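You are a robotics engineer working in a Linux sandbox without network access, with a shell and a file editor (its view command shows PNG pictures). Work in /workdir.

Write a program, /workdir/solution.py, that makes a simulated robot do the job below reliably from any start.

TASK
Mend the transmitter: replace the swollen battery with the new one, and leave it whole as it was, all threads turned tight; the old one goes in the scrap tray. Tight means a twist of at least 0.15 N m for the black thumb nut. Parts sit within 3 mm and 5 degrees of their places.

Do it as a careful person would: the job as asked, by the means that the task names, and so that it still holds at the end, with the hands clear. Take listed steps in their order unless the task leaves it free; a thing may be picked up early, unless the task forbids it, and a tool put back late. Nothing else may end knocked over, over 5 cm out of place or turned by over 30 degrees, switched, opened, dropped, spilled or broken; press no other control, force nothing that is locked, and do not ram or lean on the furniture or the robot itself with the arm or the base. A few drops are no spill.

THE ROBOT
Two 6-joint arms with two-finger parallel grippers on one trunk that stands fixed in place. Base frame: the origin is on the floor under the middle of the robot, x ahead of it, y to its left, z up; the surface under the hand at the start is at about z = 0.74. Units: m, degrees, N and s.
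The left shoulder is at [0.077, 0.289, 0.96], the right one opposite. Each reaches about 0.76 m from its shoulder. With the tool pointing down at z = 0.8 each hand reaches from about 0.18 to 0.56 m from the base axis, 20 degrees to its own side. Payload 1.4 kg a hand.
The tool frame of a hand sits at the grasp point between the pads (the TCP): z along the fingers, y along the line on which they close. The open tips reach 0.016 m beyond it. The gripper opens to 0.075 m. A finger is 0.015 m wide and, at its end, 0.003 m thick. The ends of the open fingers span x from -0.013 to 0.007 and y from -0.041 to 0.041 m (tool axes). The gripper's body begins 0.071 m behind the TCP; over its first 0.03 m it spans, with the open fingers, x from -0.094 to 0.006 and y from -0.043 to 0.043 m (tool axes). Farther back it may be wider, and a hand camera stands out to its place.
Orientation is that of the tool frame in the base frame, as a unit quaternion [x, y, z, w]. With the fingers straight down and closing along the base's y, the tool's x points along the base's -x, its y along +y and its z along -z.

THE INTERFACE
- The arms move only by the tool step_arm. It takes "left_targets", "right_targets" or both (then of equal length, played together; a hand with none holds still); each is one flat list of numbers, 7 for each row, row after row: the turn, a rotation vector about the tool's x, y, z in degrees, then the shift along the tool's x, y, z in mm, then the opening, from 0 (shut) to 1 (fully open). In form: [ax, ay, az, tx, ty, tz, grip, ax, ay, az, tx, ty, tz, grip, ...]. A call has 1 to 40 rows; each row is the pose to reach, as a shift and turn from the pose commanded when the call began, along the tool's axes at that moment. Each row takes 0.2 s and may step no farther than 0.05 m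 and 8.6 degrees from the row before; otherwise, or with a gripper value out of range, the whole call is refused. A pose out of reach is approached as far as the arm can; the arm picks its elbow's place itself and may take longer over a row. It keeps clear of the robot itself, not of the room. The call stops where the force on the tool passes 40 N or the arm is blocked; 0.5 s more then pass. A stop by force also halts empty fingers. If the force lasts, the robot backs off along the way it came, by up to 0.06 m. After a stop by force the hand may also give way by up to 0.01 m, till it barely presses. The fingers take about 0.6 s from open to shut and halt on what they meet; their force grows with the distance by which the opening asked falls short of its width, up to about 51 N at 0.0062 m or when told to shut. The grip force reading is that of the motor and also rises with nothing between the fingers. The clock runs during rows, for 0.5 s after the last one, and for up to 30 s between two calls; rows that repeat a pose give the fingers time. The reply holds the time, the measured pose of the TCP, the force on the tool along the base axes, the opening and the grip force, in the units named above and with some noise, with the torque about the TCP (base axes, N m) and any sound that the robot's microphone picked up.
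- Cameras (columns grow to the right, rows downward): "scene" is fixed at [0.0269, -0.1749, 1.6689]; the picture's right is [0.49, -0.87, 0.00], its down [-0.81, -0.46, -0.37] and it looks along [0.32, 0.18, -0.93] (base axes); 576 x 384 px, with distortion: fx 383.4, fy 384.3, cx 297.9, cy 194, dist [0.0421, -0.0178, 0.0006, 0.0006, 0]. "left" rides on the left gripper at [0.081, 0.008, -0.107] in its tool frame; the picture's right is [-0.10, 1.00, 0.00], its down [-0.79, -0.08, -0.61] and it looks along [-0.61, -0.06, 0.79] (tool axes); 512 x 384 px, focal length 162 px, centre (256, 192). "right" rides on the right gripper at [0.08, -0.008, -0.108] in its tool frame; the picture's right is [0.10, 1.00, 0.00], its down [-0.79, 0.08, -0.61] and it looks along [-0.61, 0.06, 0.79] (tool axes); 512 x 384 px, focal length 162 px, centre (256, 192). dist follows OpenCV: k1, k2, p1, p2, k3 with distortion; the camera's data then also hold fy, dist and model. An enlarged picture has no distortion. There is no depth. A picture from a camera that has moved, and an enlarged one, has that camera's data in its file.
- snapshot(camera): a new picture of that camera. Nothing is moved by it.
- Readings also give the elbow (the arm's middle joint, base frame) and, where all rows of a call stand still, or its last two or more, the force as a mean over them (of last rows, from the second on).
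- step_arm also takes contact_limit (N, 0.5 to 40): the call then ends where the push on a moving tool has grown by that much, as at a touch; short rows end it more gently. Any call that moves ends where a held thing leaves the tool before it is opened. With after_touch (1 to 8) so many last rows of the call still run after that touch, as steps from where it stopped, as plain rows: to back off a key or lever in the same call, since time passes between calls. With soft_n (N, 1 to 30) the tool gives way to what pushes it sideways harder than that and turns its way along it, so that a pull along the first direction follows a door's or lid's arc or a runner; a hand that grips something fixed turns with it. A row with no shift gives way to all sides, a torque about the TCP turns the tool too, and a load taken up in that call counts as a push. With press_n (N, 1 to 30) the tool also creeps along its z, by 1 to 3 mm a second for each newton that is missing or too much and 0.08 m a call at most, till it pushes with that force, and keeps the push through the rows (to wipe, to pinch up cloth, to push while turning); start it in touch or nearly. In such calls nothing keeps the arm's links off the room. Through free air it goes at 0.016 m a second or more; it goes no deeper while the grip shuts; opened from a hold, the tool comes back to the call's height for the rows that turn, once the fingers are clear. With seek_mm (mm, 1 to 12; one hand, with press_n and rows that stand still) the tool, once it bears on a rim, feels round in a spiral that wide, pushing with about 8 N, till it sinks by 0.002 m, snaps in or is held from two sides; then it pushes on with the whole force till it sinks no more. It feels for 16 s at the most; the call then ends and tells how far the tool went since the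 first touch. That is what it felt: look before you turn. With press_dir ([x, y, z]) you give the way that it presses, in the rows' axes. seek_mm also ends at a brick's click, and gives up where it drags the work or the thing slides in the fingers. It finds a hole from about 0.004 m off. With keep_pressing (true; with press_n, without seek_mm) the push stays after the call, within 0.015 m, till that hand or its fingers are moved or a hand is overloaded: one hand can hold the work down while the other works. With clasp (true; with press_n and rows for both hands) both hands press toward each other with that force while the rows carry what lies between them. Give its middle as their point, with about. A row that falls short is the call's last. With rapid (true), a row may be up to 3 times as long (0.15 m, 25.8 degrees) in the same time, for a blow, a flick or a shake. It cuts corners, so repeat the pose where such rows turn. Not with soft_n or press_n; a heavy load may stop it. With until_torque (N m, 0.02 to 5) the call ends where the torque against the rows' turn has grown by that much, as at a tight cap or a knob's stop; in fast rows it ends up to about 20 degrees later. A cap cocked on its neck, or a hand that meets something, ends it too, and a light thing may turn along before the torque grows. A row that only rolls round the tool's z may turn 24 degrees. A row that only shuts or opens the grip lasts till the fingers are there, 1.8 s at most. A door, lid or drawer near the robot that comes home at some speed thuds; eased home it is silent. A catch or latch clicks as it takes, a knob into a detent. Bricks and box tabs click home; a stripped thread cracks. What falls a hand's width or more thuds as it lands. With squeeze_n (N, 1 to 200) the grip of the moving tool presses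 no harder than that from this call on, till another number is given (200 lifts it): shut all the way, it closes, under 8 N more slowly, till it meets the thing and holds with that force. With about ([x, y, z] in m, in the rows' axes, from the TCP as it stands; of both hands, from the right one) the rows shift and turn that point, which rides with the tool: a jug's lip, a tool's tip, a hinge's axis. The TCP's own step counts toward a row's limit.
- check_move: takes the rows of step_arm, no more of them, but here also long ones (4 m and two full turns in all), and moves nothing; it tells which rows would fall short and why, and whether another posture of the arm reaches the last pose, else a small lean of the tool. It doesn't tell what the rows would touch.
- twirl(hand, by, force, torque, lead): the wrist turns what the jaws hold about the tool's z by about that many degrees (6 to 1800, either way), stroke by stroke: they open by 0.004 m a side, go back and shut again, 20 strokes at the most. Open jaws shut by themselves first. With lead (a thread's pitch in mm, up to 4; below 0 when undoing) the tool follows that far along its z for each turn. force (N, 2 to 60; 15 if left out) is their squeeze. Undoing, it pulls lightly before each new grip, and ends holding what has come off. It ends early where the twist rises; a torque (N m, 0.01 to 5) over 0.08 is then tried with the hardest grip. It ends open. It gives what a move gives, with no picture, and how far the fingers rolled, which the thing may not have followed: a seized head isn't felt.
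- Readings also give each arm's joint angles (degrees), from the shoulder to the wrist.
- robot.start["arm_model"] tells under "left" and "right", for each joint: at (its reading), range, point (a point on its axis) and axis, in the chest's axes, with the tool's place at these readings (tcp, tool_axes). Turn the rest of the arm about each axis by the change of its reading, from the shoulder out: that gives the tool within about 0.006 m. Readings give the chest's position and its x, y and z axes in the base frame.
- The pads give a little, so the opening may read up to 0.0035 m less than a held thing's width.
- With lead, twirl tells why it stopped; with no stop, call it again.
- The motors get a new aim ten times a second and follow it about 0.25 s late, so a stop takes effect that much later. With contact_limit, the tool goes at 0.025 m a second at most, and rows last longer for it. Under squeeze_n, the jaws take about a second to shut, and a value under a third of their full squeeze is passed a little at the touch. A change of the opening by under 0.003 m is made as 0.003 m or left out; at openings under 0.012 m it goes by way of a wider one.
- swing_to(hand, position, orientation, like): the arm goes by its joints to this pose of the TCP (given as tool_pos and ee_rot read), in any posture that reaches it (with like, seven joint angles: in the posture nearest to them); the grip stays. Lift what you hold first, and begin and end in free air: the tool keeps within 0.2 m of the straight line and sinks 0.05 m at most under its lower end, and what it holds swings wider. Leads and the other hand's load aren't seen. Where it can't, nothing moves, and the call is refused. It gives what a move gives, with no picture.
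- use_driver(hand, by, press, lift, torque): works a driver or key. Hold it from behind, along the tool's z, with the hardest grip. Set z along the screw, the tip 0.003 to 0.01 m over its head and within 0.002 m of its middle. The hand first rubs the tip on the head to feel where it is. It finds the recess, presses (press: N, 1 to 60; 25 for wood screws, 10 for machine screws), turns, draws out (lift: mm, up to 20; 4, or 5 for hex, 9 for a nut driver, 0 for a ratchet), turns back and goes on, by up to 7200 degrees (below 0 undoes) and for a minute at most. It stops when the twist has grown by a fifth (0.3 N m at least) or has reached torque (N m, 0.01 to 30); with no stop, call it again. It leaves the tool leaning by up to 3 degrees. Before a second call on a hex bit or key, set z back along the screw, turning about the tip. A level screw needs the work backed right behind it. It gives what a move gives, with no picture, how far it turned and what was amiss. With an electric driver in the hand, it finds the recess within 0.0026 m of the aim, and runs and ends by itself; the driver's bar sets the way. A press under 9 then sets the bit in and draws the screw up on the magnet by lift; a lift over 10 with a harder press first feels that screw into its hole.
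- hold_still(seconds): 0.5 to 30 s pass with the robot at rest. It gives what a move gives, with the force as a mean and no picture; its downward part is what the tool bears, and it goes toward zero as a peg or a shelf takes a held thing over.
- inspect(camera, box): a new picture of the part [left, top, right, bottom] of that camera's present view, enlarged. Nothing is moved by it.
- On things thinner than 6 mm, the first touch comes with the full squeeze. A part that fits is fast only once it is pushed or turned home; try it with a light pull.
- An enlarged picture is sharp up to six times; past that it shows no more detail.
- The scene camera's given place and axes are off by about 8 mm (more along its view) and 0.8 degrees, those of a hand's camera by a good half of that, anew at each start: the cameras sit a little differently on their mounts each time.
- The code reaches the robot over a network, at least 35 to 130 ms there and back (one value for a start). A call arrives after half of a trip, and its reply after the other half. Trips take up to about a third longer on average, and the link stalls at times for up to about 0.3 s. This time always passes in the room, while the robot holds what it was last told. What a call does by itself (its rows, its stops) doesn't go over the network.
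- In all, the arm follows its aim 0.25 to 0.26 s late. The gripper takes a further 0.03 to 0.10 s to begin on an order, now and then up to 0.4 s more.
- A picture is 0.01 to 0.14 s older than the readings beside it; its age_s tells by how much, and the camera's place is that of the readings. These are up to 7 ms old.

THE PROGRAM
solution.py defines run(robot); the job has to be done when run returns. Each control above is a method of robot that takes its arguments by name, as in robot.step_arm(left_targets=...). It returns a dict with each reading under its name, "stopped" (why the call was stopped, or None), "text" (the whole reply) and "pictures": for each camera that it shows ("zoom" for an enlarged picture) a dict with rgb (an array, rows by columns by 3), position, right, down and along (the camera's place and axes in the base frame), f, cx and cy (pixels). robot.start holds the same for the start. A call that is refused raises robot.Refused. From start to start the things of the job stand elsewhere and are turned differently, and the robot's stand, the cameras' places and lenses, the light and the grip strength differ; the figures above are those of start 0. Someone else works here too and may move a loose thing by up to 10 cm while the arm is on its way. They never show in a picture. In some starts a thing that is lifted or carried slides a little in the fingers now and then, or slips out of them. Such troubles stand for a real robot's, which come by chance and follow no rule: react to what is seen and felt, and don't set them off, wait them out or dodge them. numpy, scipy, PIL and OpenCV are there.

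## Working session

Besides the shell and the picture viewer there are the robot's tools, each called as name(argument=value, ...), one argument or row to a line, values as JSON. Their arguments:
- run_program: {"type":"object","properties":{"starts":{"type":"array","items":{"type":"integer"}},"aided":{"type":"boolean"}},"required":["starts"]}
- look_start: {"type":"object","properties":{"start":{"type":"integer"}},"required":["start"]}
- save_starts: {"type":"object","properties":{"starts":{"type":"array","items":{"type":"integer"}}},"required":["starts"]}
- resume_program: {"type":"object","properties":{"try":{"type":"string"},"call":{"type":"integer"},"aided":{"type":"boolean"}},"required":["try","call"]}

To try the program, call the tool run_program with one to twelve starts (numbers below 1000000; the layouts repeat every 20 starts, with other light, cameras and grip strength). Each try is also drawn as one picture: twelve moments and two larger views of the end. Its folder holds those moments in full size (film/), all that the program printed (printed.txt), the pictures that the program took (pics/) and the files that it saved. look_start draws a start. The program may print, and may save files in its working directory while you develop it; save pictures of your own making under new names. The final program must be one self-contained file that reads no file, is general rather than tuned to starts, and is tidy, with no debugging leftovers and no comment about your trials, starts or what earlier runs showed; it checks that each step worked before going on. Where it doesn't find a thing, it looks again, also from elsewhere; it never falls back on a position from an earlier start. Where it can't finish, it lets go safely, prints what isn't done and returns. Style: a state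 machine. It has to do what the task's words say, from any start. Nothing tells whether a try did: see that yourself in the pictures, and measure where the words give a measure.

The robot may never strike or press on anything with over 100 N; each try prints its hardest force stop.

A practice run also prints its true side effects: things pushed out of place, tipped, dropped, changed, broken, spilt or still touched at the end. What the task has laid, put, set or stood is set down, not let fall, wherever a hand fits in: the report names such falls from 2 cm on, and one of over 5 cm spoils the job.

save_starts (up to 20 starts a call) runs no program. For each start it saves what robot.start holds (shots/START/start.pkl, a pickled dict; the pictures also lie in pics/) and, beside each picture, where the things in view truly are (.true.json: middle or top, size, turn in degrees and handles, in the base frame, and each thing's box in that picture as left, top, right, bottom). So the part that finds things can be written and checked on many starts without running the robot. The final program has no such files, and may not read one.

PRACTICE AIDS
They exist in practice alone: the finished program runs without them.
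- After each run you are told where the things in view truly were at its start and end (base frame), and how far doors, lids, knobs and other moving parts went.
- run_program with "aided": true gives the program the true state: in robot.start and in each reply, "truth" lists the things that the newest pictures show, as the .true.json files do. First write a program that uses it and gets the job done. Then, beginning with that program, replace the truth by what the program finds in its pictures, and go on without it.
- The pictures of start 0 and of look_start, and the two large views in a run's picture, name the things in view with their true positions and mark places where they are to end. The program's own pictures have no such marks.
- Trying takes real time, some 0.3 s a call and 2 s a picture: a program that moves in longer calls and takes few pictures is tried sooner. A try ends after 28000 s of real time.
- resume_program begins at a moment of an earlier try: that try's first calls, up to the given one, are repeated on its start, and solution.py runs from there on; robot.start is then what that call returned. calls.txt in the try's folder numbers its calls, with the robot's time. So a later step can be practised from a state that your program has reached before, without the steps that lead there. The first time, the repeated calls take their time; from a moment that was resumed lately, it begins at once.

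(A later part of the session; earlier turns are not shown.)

run_program(
  starts=[13,2,6],
  aided=true,
)

```text
start 13: the program ran to its end; ended at 486 s after 292 calls; force stops 0; side effects: none; picture: runs/046_start13/film.png
truly, at the start (base frame, m): transmitter housing middle [0.368, 0.163, 0.766], turned -96.0 degrees; screen board middle [0.33, 0.167, 0.774], turned -96.0 degrees; orange key pad middle [0.299, 0.171, 0.776], turned -96.0 degrees; white face plate middle [0.33, 0.167, 0.785], turned -96.0 degrees; new battery middle [0.48, -0.013, 0.749], turned -156.0 degrees; black thumb nut middle [0.297, 0.233, 0.786], turned -96.0 degrees; black thumb nut middle [0.284, 0.11, 0.786], turned -96.0 degrees; blue stick knob middle [0.352, 0.223, 0.79], turned -96.0 degrees; blue stick knob middle [0.34, 0.108, 0.79], turned -96.0 degrees; scrap top [0.268, -0.049, 0.744], turned -91.0 degrees; scrap tray middle [0.268, -0.049, 0.754], turned -91.0 degrees; leaflet middle [0.688, -0.045, 0.873], turned -82.0 degrees
truly, at the end (base frame, m): transmitter housing middle [0.368, 0.163, 0.766], turned -96.0 degrees; screen board middle [0.33, 0.167, 0.774], turned -96.0 degrees; orange key pad middle [0.299, 0.171, 0.776], turned -96.0 degrees; white face plate middle [0.33, 0.167, 0.785], turned -96.0 degrees; new battery middle [0.326, 0.52, 0.749], turned -154.0 degrees; black thumb nut middle [0.297, 0.233, 0.786], turned -96.0 degrees; black thumb nut middle [0.284, 0.11, 0.786], turned -96.0 degrees; blue stick knob middle [0.352, 0.223, 0.79], turned -96.0 degrees; blue stick knob middle [0.34, 0.108, 0.79], turned -96.0 degrees; scrap top [0.268, -0.049, 0.744], turned -91.0 degrees; scrap tray middle [0.268, -0.049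, 0.754], turned -91.0 degrees
Mz 0.02 w52.3 lead [-0.22  0.91 -0.64 -0.65  0.01 -0.13]
 279     . l t463 [310.8 518.9 803.6 y-95.6 t59.6] F [-0.9  0.7  0.1] Mz 0.0 w35.5 lead [-0.22  0.5  -0.59  0.23 -0.02 -0.05]
 279 == lift t=463 cpu=82 new battery table
 280     . l t465 [309.3 517.9 818.6 y-96.4 t59.4] F [-0.4  0.2 -2. ] Mz 0.05 w35.5 lead [-0.15 -0.46 -0.85  0.19 -0.02  0.05]
 281    fit new battery q=0.73 d [-0.5  0.3 -0.9] [-0.  -0.1 -0.3] at [310.1 529.7 754.1 y-6.0 t0.3] lean [ 2.4 -1.6 -0. ] lift 11.7
 281 == carry t=465 cpu=82 new battery table
 282     . l t474 [335.7 493.5 807.2 y120.3 t29.4] F [-0.2  0.5  0.7] Mz 0.0 w35.5 lead [-0.46  0.71  0.25 -0.01  1.35  0.04]
 283     . l t475 [334.7 493.5 794.4 y120.1 t29.4] F [-0.6 -0.1  0.4] Mz 0.01 w35.5 lead [-0.49  0.7   0.05  0.1   1.32  0.15]
 284    fit new battery q=1.00 d [-0.  -0.6 -0.1] [-0.2  0.  -0.1] at [302.4 549.2 781.9 y-149.8 t89.3] lean [ 2.4 -1.6 -0. ] lift 11.7
 284 == set_down t=475 cpu=82 new battery table
 285     . l t476 [334.2 493.8 767.4 y120.3 t29.6] F [-0.3 -0.4  0.8] Mz 0.02 w35.5 lead [-0.46  0.7   0.29 -0.43  1.02  0.33]
 286     . l t477 [333.9 494.3 766.9 y120.3 t29.9] F [-0.7 -0.5  2.6] Mz -0.01 w35.5 lead [-0.42  1.    0.27 -0.79  0.66  0.26]
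 287     . l t478 [334.2 494.5 766.7 y119.8 t30.7] F [-0.3 -1.5  3.9] Mz 0.02 w35.5 lead [-0.1   1.19  0.27 -1.14 -0.15  0.31]
 287 ground 6.70
 287 == release t=478 cpu=82 new battery table
 288     . l t479 [333.2 494.8 766.9 y119.9 t30.8] F [0.5 0.1 0.5] Mz 0.0 w52.3 lead [-0.22  0.67  0.06 -0.15 -0.12  0.24]
 289     . l t480 [340.5 482.6 792.2 y119.8 t31.0] F [-1.   0.4 -0.9] Mz 0.01 w52.3 lead [-0.36 -0.58 -0.75  0.63 -0.66  0.57]
 289 == behold t=480 cpu=82 new battery table
 290     . l t486 [319.6 567.9 886.4 y-134.3 t0.5] F [1.1 1.8 0.3] Mz 0.02 w52.3 lead [ 0.09 -0.83  0.51 -0.47 -0.28  0.61]
 292    fit new battery q=0.99 d [-0.2 -4.9 15.6] [  -1.    -4.9 -149.9] at [337.5 509.8 755.6 y-150.0 t3.7] lean [ 2.4 -1.6 -0. ] lift 11.7
 292 LIE 0 [337.5 509.8 755.6 y-150.0 t3.7] prior [320.0 520.0 740.0 y-150.0 t0.0]
        truth new battery [326. 520. 749.] yaw -154.0 tilt 0 rel [-350.7  -41.6    9. ]
 292 == plan t=486 cpu=82 new battery table
STOPPED

start 2: the program ran to its end; ended at 580 s after 283 calls; force stops 0; side effects: none; picture: runs/046_start2/film.png
truly, at the start (base frame, m): transmitter housing middle [0.419, 0.285, 0.766], turned -118.0 degrees; screen board middle [0.386, 0.303, 0.774], turned -118.0 degrees; orange key pad middle [0.358, 0.317, 0.776], turned -118.0 degrees; white face plate middle [0.386, 0.303, 0.785], turned -118.0 degrees; new battery middle [0.497, 0.026, 0.749], turned -138.0 degrees; black thumb nut middle [0.38, 0.376, 0.786], turned -118.0 degrees; black thumb nut middle [0.322, 0.266, 0.786], turned -118.0 degrees; blue stick knob middle [0.427, 0.347, 0.79], turned -118.0 degrees; blue stick knob middle [0.374, 0.244, 0.79], turned -118.0 degrees; scrap top [0.464, -0.15, 0.744], turned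 33.0 degrees; scrap tray middle [0.464, -0.15, 0.754], turned 33.0 degrees
truly, at the end (base frame, m): transmitter housing middle [0.419, 0.285, 0.766], turned -118.0 degrees; screen board middle [0.386, 0.303, 0.774], turned -118.0 degrees; orange key pad middle [0.358, 0.317, 0.776], turned -118.0 degrees; white face plate middle [0.386, 0.303, 0.785], turned -118.0 degrees; new battery middle [0.336, 0.011, 0.749], turned -32.0 degrees; black thumb nut middle [0.38, 0.376, 0.786], turned -118.0 degrees; black thumb nut middle [0.322, 0.266, 0.786], turned -118.0 degrees; blue stick knob middle [0.427, 0.347, 0.79], turned -118.0 degrees; blue stick knob middle [0.374, 0.244, 0.79], turned -118.0 degrees; scrap top [0.461, -0.149, 0.744], turned 33.0 degrees; scrap tray middle [0.461, -0.149, 0.754], turned 33.0 degrees; leaflet middle [0.766, 0.049, 0.873], turned -74.0 degrees
Mz 0.02 w52.4 lead [ 0.26  0.48 -0.35 -0.01 -0.12  0.23]
 270     . l t555 [338.9 -50.1 803.0 y119.4 t59.7] F [-0.7  0.4  0.6] Mz 0.05 w35.5 lead [ 0.15  0.46 -0.37  0.1  -0.04 -0.01]
 270 == lift t=555 cpu=135 new battery table
 271     . l t556 [337.4 -49.1 815.0 y119.8 t59.0] F [-0.5 -0.3 -3.2] Mz 0.0 w35.5 lead [ 0.18 -1.12 -0.65 -0.13 -0.01 -0.08]
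 272    fit new battery q=0.66 d [0.7 0.4 1. ] [ 0.4 -0.3  1.4] at [342.3 -59.3 752.9 y-150.2 t0.6] lean [ 3.5 -2.  -0.1] lift 11.9
 272 == carry t=556 cpu=135 new battery table
 273     . l t565 [353.9 45.9 792.2 y-120.6 t29.8] F [-0.4 -1.2 -0.5] Mz -0.04 w35.5 lead [ 0.17  0.65 -0.16  0.02 -1.11  0.36]
 274    fit new battery q=1.00 d [-0.  -0.6 -0.1] [-0.9  0.  -0. ] at [323.0 -7.9 780.2 y-30.0 t90.0] lean [ 3.5 -2.  -0.1] lift 11.9
 274 == set_down t=565 cpu=135 new battery table
 275     . l t566 [352.7 43.8 776.8 y-120.5 t30.1] F [-2.3  2.5  4.5] Mz -0.04 w35.5 lead [-0.28  1.84 -0.59 -2.09  0.06  0.59]
 276     . l t567 [353.1 41.3 777.0 y-120.5 t31.1] F [-2.1  1.1  5.4] Mz -0.02 w35.5 lead [-0.27  1.89 -0.5  -2.26  1.09  0.48]
 277     . l t568 [354.4 39.0 776.8 y-120.4 t32.0] F [-1.6  2.4  6.8] Mz -0.02 w35.5 lead [-0.26  1.75 -0.1  -2.77  1.9   0.42]
 277 ground 18.12
 277 == release t=568 cpu=135 new battery table
 278     . l t570 [354.3 38.9 777.2 y-120.2 t32.1] F [-0.5  0.3  0.5] Mz 0.01 w52.4 lead [-0.22  0.69 -0.11 -0.44  0.29  0.19]
 279     . l t571 [361.7 51.0 803.0 y-120.1 t32.2] F [ 0.5 -0.6 -0.9] Mz 0.04 w52.4 lead [ 0.49 -0.58 -0.79  0.56  0.28 -0.84]
 279 == behold t=571 cpu=135 new battery table
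 280     . l t575 [271.0 398.6 963.6 y-154.9 t10.8] F [ 0.4 -0.3 -0.3] Mz 0.02 w52.4 lead [ 0.36 -0.4   0.7   0.14 -0.46 -0.58]
 281     . r t580 [337.6 4.0 897.2 y-133.1 t0.0] F [-1.9 -1.9 -0.4] Mz 0.0 w52.4 lead [ 0.23  1.08 -1.28  0.69 -0.26  0.21]
 283    fit new battery q=0.98 d [ 5.6  9.2 -0.7] [  0.6  -1.2 -31.5] at [330.1 11.6 739.3 y-31.5 t1.3] lean [-2.6  5.4 -0.1] lift -1.0
 283 LIE 0 [326.6 11.0 740.0 y-31.5 t0.0] prior [340.0 20.0 740.0 y-30.0 t0.0]
        truth new battery [336.  11. 749.] yaw -32.0 tilt 0 rel [280.9  92.9   9. ]
 283 == plan t=580 cpu=136 new battery table
STOPPED

start 6: the program ran to its end; ended at 522 s after 276 calls; force stops 0; side effects: none; picture: runs/046_start6/film.png
truly, at the start (base frame, m): transmitter housing middle [0.53, 0.115, 0.766], turned -121.0 degrees; screen board middle [0.498, 0.134, 0.774], turned -121.0 degrees; orange key pad middle [0.471, 0.15, 0.776], turned -121.0 degrees; white face plate middle [0.498, 0.134, 0.785], turned -121.0 degrees; new battery middle [0.557, -0.089, 0.749], turned -59.0 degrees; black thumb nut middle [0.495, 0.208, 0.786], turned -121.0 degrees; black thumb nut middle [0.432, 0.101, 0.786], turned -121.0 degrees; blue stick knob middle [0.542, 0.176, 0.79], turned -121.0 degrees; blue stick knob middle [0.482, 0.076, 0.79], turned -121.0 degrees; scrap top [0.435, -0.22, 0.744], turned -90.0 degrees; scrap tray middle [0.435, -0.22, 0.754], turned -90.0 degrees
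truly, at the end (base frame, m): transmitter housing middle [0.448, 0.149, 0.766], turned -105.0 degrees; screen board middle [0.412, 0.159, 0.774], turned -105.0 degrees; orange key pad middle [0.381, 0.168, 0.776], turned -105.0 degrees; white face plate middle [0.412, 0.159, 0.785], turned -105.0 degrees; new battery middle [0.38, -0.084, 0.749], turned -151.0 degrees; black thumb nut middle [0.39, 0.229, 0.786], turned -105.0 degrees; black thumb nut middle [0.357, 0.11, 0.786], turned -105.0 degrees; blue stick knob middle [0.443, 0.211, 0.79], turned -105.0 degrees; blue stick knob middle [0.412, 0.099, 0.79], turned -105.0 degrees; scrap top [0.44, -0.214, 0.744], turned -91.0 degrees; scrap tray middle [0.44, -0.214, 0.754], turned -91.0 degrees; leaflet middle [0.822, 0.005, 0.873], turned -90.0 degrees
-0.02 w52.5 lead [-0.09  0.35  0.26 -0.55 -0.12  0.24]
 263     . r t500 [374.6 -84.7 803.7 y-150.0 t60.4] F [ 1.1 -0.3  0. ] Mz 0.01 w35.6 lead [-0.12  0.38  0.25 -0.55 -0.15  0.1 ]
 263 == lift t=500 cpu=118 new battery table
 264     . r t502 [372.7 -86.8 816.3 y-149.7 t59.5] F [-0.4  1.3 -3.8] Mz -0.03 w35.6 lead [ 0.03 -0.9  -0.77 -0.16 -0.35 -0.01]
 265    fit new battery q=0.80 d [ 0.2 -0.1  0.3] [0.3 0.4 0.3] at [382.4 -81.0 752.6 y-60.6 t0.7] lean [ 0.6  0.3 -0. ] lift -1.5
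 265 == carry t=502 cpu=118 new battery table
 266     . r t510 [363.3 -52.8 792.6 y-59.1 t28.8] F [-0.7  0.5  1. ] Mz 0.01 w35.6 lead [ 0.27  0.6   0.28 -0.16 -1.2   0.34]
 267    fit new battery q=1.00 d [ 0.  -0.1 -0. ] [0.2 0.  0.3] at [395.0 -107.6 779.5 y30.0 t88.7] lean [ 0.6  0.3 -0. ] lift -1.5
 267 == set_down t=510 cpu=118 new battery table
 268     . r t511 [365.2 -54.1 764.2 y-59.8 t28.8] F [0.2 0.2 0.4] Mz -0.03 w35.6 lead [ 0.09  0.77  0.01  0.45 -1.32 -0.34]
 269     . r t512 [365.6 -55.8 762.6 y-59.7 t29.4] F [-1.6 -1.2  1.1] Mz 0.0 w35.6 lead [ 0.09  0.82 -0.1  -0.71 -0.72 -0.25]
 270     . r t512 [365.5 -55.4 762.3 y-59.7 t29.5] F [-2.1 -1.   2.5] Mz -0.02 w35.6 lead [ 0.03  1.17 -0.06 -1.1  -0.67 -0.23]
 271     . r t513 [365.7 -55.4 762.2 y-59.7 t29.5] F [-1.9 -1.2  2.5] Mz -0.01 w35.6 lead [ 0.03  1.55 -0.08 -1.43 -0.62 -0.23]
 271 ground 0.86
 271 == release t=513 cpu=118 new battery table
 272     . r t515 [365.7 -55.8 762.6 y-59.7 t29.5] F [-0.5 -1.6  0.4] Mz 0.0 w51.5 lead [ 0.07  0.73 -0.06 -0.64 -0.18 -0.24]
 273     . r t516 [357.3 -42.1 788.5 y-59.6 t29.4] F [-0.2 -0.7 -0.5] Mz 0.02 w51.5 lead [ 0.34 -0.82 -0.54  0.47  0.31 -0.23]
 273 == behold t=516 cpu=118 new battery table
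 274     . r t522 [419.2 -96.4 879.9 y-150.3 t0.2] F [2.5 1.7 0.5] Mz 0.0 w51.5 lead [-0.28 -1.18  0.78 -0.64  0.29 -0.44]
 276    fit new battery q=0.89 d [ 8.3 -4.  -3.7] [  14.1    2.6 -150. ] at [382.7 -80.8 736.3 y-150.5 t10.6] lean [ 0.6  0.3 -0. ] lift -1.5
 276 LIE 0 [382.7 -80.8 736.3 y-150.5 t10.6] prior [380.0 -80.0 740.0 y30.0 t0.0]
        truth new battery [380. -84. 749.] yaw -151.0 tilt 0 rel [242.7  32.1   9. ]
 276 == plan t=522 cpu=119 new battery table
STOPPED
```

```bash
cd /workdir && ls && ls src bak x t && cat build.sh && wc -l src/*.py && cp -r src bak/src_046 && grep -E "INJECT|LIE|truth|^[a-z_]+: | plan |ground" runs/046_start*/printed.txt | cut -c1-220 | head -120
```

```text
bak
build.sh
dev
lay.png
m.png
mont.py
old
pics
resume.sh
runs
shots
show.sh
solution.py
src
start0
states.sh
t
x
bak:
final_035.py
src_024
src_027
src_028
src_034
src_035
src_039
src_042
src_043

src:
arm.py
dbg.py
geo.py
job.py
see.py
things.py

t:
base.py
blue.py
ck.py
cover.py
ends.py
prystat.py
reachf.py
sub.py
t1.py
t10.py
t11.py
t12.py
t13.py
t14.py
t2.py
t20.py
t21.py
t22.py
t23.py
t24.py
t3.py
t4.py
t6.py
t7.py
t8.py
t9.py
x_survey.py

x:
bat1.py
ends.py
far.py
flip.py
hold.py
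inject.py
knobs.py
nut1.py
nutdrop.py
others.py
p1.py
pad.py
probe.py
stair.py
stop.py
stop5.py
stopc.py
swing.py
#!/bin/bash
# build.sh [final | ck_file] [extra.py]: src/*.py -> solution.py (with dev hooks unless final)
cd /workdir
cat src/geo.py src/see.py src/arm.py src/things.py src/job.py | grep -v -E '^from (geo|see|arm|things|job) import' > /tmp/all.py
if [ "$1" == final ]; then
  grep -v -E '^\s*trace(_[a-z]+)?\(' /tmp/all.py | python3 -c "import re,sys; sys.stdout.write(re.sub(r'\n{4,}','\n\n\n',sys.stdin.read()))" > solution.py
else
  cat /tmp/all.py src/dbg.py > solution.py
  for f in "$@"; do
    case $f in
      *.pkl) python3 - "$f" >> solution.py <<'P'
import sys,base64,os,zlib
f=sys.argv[1]; n=int(os.path.basename(f).split('_')[1])
print('RESUME=(%d,%r)'%(n,base64.b64encode(zlib.compress(open(f,'rb').read())).decode()))
print('try',os.path.basename(os.path.dirname(f)),'call',n,file=sys.stderr)
P
      ;;
      *) cat $f >> solution.py;;
    esac
  done
fi
python3 -c "import ast;ast.parse(open('/workdir/solution.py').read())"
   366 src/arm.py
    99 src/dbg.py
   116 src/geo.py
   890 src/job.py
   225 src/see.py
   332 src/things.py
  2028 total
runs/046_start13/printed.txt:  25 == plan t=46 cpu=16  None
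runs/046_start13/printed.txt:  25 INJECT up
runs/046_start13/printed.txt:  25 plan new battery table 66.82 right [-0.0 -0.0 21.0 y-90.0 t0.0] table
runs/046_start13/printed.txt:  46 ground -2.74
runs/046_start13/printed.txt:  51 LIE 0 [399.6 -84.3 740.0 y-150.4 t0.0] prior [400.0 -80.0 740.0 y30.0 t0.0]
runs/046_start13/printed.txt:        truth new battery [401. -94. 749.] yaw -153.0 tilt 0 rel [252.1  97.2   9. ]
runs/046_start13/printed.txt:  51 == plan t=88 cpu=18 new battery table
runs/046_start13/printed.txt:  51 INJECT up
runs/046_start13/printed.txt:  51 plan new battery table 9.13 right [0.0 -29.0 20.9 y90.0 t30.0] table
runs/046_start13/printed.txt:  68 ground 10.92
runs/046_start13/printed.txt:  73 LIE 90 [403.4 -90.0 739.2 y-28.1 t1.7] prior [400.0 -100.0 740.0 y150.0 t0.0]
runs/046_start13/printed.txt:        truth new battery [410. -99. 775.] yaw -31.0 tilt 90 rel [256.2 106.7  35. ]
runs/046_start13/printed.txt:  73 == plan t=122 cpu=24 new battery table
runs/046_start13/printed.txt:  73 INJECT over
runs/046_start13/printed.txt:  73 plan new battery table 29.14 left [0.0 -9.9 66.7 y90.0 t48.0] table
runs/046_start13/printed.txt:  99 ground -13.48
runs/046_start13/printed.txt: 104 LIE 180 [391.9 525.9 740.0 y2.9 t0.0] prior [380.0 520.0 740.0 y180.0 t0.0]
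runs/046_start13/printed.txt:        truth new battery [381. 529. 749.] yaw -2.0 tilt 179 rel [-365.4   12.2    9. ]
runs/046_start13/printed.txt: 104 == plan t=170 cpu=29 new battery table
runs/046_start13/printed.txt: 104 plan new battery table 9.47 left [-0.0 -31.7 18.9 y-90.0 t42.0] table
runs/046_start13/printed.txt: 125 ground 2.00
runs/046_start13/printed.txt: 130 LIE 90 [394.4 508.6 740.0 y-149.6 t0.0] prior [380.0 520.0 740.0 y-150.0 t0.0]
runs/046_start13/printed.txt:        truth new battery [386. 515. 775.] yaw -155.0 tilt 90 rel [-352.    18.6   35. ]
runs/046_start13/printed.txt: 130 == plan t=213 cpu=40 new battery table
runs/046_start13/printed.txt: 130 plan new battery table 19.84 left [0.0 -9.9 66.7 y90.0 t48.0] table
runs/046_start13/printed.txt: 148 ground -10.05
runs/046_start13/printed.txt: 153 LIE 0 [387.5 517.1 740.0 y-178.1 t0.0] prior [380.0 520.0 740.0 y180.0 t0.0]
runs/046_start13/printed.txt:        truth new battery [376. 520. 749.] yaw 177.0 tilt 0 rel [-355.9    8.1    9. ]
runs/046_start13/printed.txt: 153 == plan t=256 cpu=42 new battery table
runs/046_start13/printed.txt: 153 INJECT up
runs/046_start13/printed.txt: 153 plan new battery table 9.28 left [-0.0 -31.7 18.9 y-90.0 t42.0] table
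runs/046_start13/printed.txt: 168 ground 3.88
runs/046_start13/printed.txt: 173 LIE 90 [395.1 508.1 740.0 y30.3 t0.0] prior [380.0 520.0 740.0 y-150.0 t0.0]
runs/046_start13/printed.txt:        truth new battery [387. 514. 775.] yaw 25.0 tilt 90 rel [-351.1   19.7   35. ]
runs/046_start13/printed.txt: 173 == plan t=289 cpu=53 new battery table
runs/046_start13/printed.txt: 173 INJECT side
runs/046_start13/printed.txt: 173 plan new battery table 54.01 left [-0.0 0.0 73.0 y180.0 t0.0] table
runs/046_start13/printed.txt: 191 ground -1.32
runs/046_start13/printed.txt: 196 LIE 90 [343.8 514.9 740.0 y-60.3 t0.0] prior [340.0 520.0 740.0 y-60.0 t0.0]
runs/046_start13/printed.txt:        truth new battery [338. 522. 775.] yaw -66.0 tilt 90 rel [-353.9  -29.9   35. ]
runs/046_start13/printed.txt: 196 == plan t=329 cpu=58 new battery table
runs/046_start13/printed.txt: 196 INJECT side
runs/046_start13/printed.txt: 196 plan new battery table 8.34 left [9.9 0.0 66.7 y180.0 t48.0] table
runs/046_start13/printed.txt: 198 == plan t=340 cpu=59 new battery table
runs/046_start13/printed.txt: 198 plan new battery table 8.73 left [9.9 0.0 66.7 y180.0 t48.0] table
runs/046_start13/printed.txt: 217 ground -8.56
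runs/046_start13/printed.txt: 222 LIE 270 [318.9 542.7 740.0 y-27.8 t0.0] prior [320.0 540.0 740.0 y150.0 t0.0]
runs/046_start13/printed.txt:        truth new battery [316. 546. 758.] yaw 145.0 tilt 90 rel [-375.5  -54.2   18. ]
runs/046_start13/printed.txt: 222 == plan t=370 cpu=66 new battery table
runs/046_start13/printed.txt: 222 plan new battery table 9.45 left [-0.0 -31.7 36.9 y-90.0 t42.0] table
runs/046_start13/printed.txt: 239 ground 3.37
runs/046_start13/printed.txt: 244 LIE 90 [336.4 528.8 752.3 y-60.1 t0.8] prior [320.0 540.0 740.0 y-150.0 t0.0]
runs/046_start13/printed.txt:        truth new battery [328. 536. 775.] yaw -65.0 tilt 90 rel [-366.8  -41.3   35. ]
runs/046_start13/printed.txt: 244 == plan t=409 cpu=70 new battery table
runs/046_start13/printed.txt: 244 plan new battery table 52.05 left [-0.0 -0.0 73.0 y-90.0 t0.0] table
runs/046_start13/printed.txt: 261 ground 1.83
runs/046_start13/printed.txt: 266 LIE 90 [314.5 512.1 740.0 y179.4 t0.0] prior [320.0 520.0 740.0 y0.0 t0.0]
runs/046_start13/printed.txt:        truth new battery [309. 527. 775.] yaw -5.0 tilt 90 rel [-355.8  -59.2   35. ]
runs/046_start13/printed.txt: 266 == plan t=439 cpu=76 new battery table
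runs/046_start13/printed.txt: 266 plan new battery table 51.58 left [0.0 0.0 73.0 y90.0 t0.0] table
runs/046_start13/printed.txt: 271 == plan t=447 cpu=81 new battery table
runs/046_start13/printed.txt: 271 plan new battery table 8.13 left [-0.0 -11.9 64.0 y-90.0 t60.0] table
runs/046_start13/printed.txt: 287 ground 6.70
runs/046_start13/printed.txt: 292 LIE 0 [337.5 509.8 755.6 y-150.0 t3.7] prior [320.0 520.0 740.0 y-150.0 t0.0]
runs/046_start13/printed.txt:        truth new battery [326. 520. 749.] yaw -154.0 tilt 0 rel [-350.7  -41.6    9. ]
runs/046_start13/printed.txt: 292 == plan t=486 cpu=82 new battery table
runs/046_start2/printed.txt:  28 == plan t=46 cpu=15  None
runs/046_start2/printed.txt:  28 INJECT up
runs/046_start2/printed.txt:  28 plan new battery table 14.78 left [-0.0 -31.7 18.9 y-90.0 t42.0] table
runs/046_start2/printed.txt:  44 ground 13.15
runs/046_start2/printed.txt:  49 LIE 90 [338.9 20.6 747.6 y-29.4 t4.7] prior [340.0 20.0 740.0 y-30.0 t0.0]
runs/046_start2/printed.txt:        truth new battery [333.  13. 775.] yaw -33.0 tilt 90 rel [280.5  89.3  35. ]
runs/046_start2/printed.txt:  49 == plan t=80 cpu=30 new battery table
runs/046_start2/printed.txt:  49 INJECT over
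runs/046_start2/printed.txt:  49 plan new battery table 10.04 right [-0.0 -11.9 64.0 y-90.0 t60.0] table
runs/046_start2/printed.txt:  68 ground -4.19
runs/046_start2/printed.txt:  74 LIE 180 [348.1 -16.6 740.0 y31.6 t0.0] prior [340.0 -20.0 740.0 y-150.0 t0.0]
runs/046_start2/printed.txt:        truth new battery [345. -28. 749.] yaw -151.0 tilt 180 rel [311.1 119.1   9. ]
runs/046_start2/printed.txt:  74 == plan t=139 cpu=34 new battery table
runs/046_start2/printed.txt:  74 plan new battery table 8.35 right [0.0 -29.0 20.9 y90.0 t30.0] table
runs/046_start2/printed.txt:  93 ground 3.81
runs/046_start2/printed.txt:  98 LIE 90 [339.3 -12.2 740.0 y0.5 t0.0] prior [340.0 -20.0 740.0 y180.0 t0.0]
runs/046_start2/printed.txt:        truth new battery [343. -21. 775.] yaw 0.0 tilt 90 rel [305.9 114.1  35. ]
runs/046_start2/printed.txt:  98 == plan t=182 cpu=45 new battery table
runs/046_start2/printed.txt:  98 plan new battery table 8.31 right [-0.0 -11.9 64.0 y-90.0 t60.0] table
runs/046_start2/printed.txt: 103 == plan t=197 cpu=57 new battery table
runs/046_start2/printed.txt: 103 plan new battery table 8.40 right [-0.0 -31.7 36.9 y-90.0 t42.0] table
runs/046_start2/printed.txt: 105 == plan t=212 cpu=58 new battery table
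runs/046_start2/printed.txt: 105 plan new battery table 8.53 right [0.0 -29.0 38.9 y90.0 t30.0] table
runs/046_start2/printed.txt: 111 == plan t=223 cpu=64 new battery table
runs/046_start2/printed.txt: 111 plan new battery table 9.51 left [-0.0 -11.9 64.0 y-90.0 t60.0] table
runs/046_start2/printed.txt: 126 ground 11.56
runs/046_start2/printed.txt: 132 LIE 0 [333.5 25.2 740.0 y148.4 t0.0] prior [340.0 20.0 740.0 y-30.0 t0.0]
runs/046_start2/printed.txt:        truth new battery [336.  14. 749.] yaw 147.0 tilt 0 rel [278.2  91.4   9. ]
runs/046_start2/printed.txt: 132 == plan t=269 cpu=65 new battery table
runs/046_start2/printed.txt: 132 INJECT up
runs/046_start2/printed.txt: 132 plan new battery table 9.17 left [0.0 -29.0 20.9 y90.0 t30.0] table
runs/046_start2/printed.txt: 152 ground -14.14
runs/046_start2/printed.txt: 157 LIE 90 [332.8 24.9 740.0 y-148.3 t0.0] prior [340.0 20.0 740.0 y30.0 t0.0]
runs/046_start2/printed.txt:        truth new battery [333.  16. 775.] yaw 29.0 tilt 90 rel [277.9  87.9  35. ]
runs/046_start2/printed.txt: 157 == plan t=309 cpu=71 new battery table
runs/046_start2/printed.txt: 157 INJECT side
runs/046_start2/printed.txt: 157 plan new battery table 52.23 left [0.0 -0.0 73.0 y-0.0 t0.0] table
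runs/046_start2/printed.txt: 174 ground -0.87
runs/046_start2/printed.txt: 179 LIE 90 [357.1 39.9 740.0 y-120.2 t0.0] prior [360.0 40.0 740.0 y-120.0 t0.0]
runs/046_start2/printed.txt:        truth new battery [357.  32. 775.] yaw 57.0 tilt 90 rel [252.5 101.5  35. ]
runs/046_start2/printed.txt: 179 == plan t=343 cpu=77 new battery table
runs/046_start2/printed.txt: 179 INJECT side
runs/046_start2/printed.txt: 179 plan new battery table 10.49 right [11.9 -0.0 64.0 y-0.0 t60.0] table
runs/046_start2/printed.txt: 200 ground -7.41
runs/046_start2/printed.txt: 206 LIE 270 [343.4 -16.9 741.7 y36.5 t0.7] prior [340.0 -20.0 740.0 y-150.0 t0.0]
runs/046_start2/printed.txt:        truth new battery [342. -28. 758.] yaw -103.0 tilt 90 rel [312.5 116.5  18. ]
runs/046_start2/printed.txt: 206 == plan t=395 cpu=91 new battery table
runs/046_start2/printed.txt: 206 plan new battery table 9.17 right [0.0 -29.0 38.9 y90.0 t30.0] table
runs/046_start2/printed.txt: 212 == plan t=418 cpu=98 new battery table
runs/046_start2/printed.txt: 212 plan new battery table 11.42 left [-0.0 -31.7 36.9 y-90.0 t42.0] table
runs/046_start2/printed.txt: 226 ground 14.20
runs/046_start2/printed.txt: 232 LIE 90 [323.2 23.9 738.1 y59.0 t1.7] prior [340.0 20.0 740.0 y-30.0 t0.0]
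runs/046_start2/printed.txt:        truth new battery [332.  12. 775.] yaw -122.0 tilt 90 rel [281.9  88.8  35. ]
runs/046_start2/printed.txt: 232 == plan t=463 cpu=115 new battery table
```

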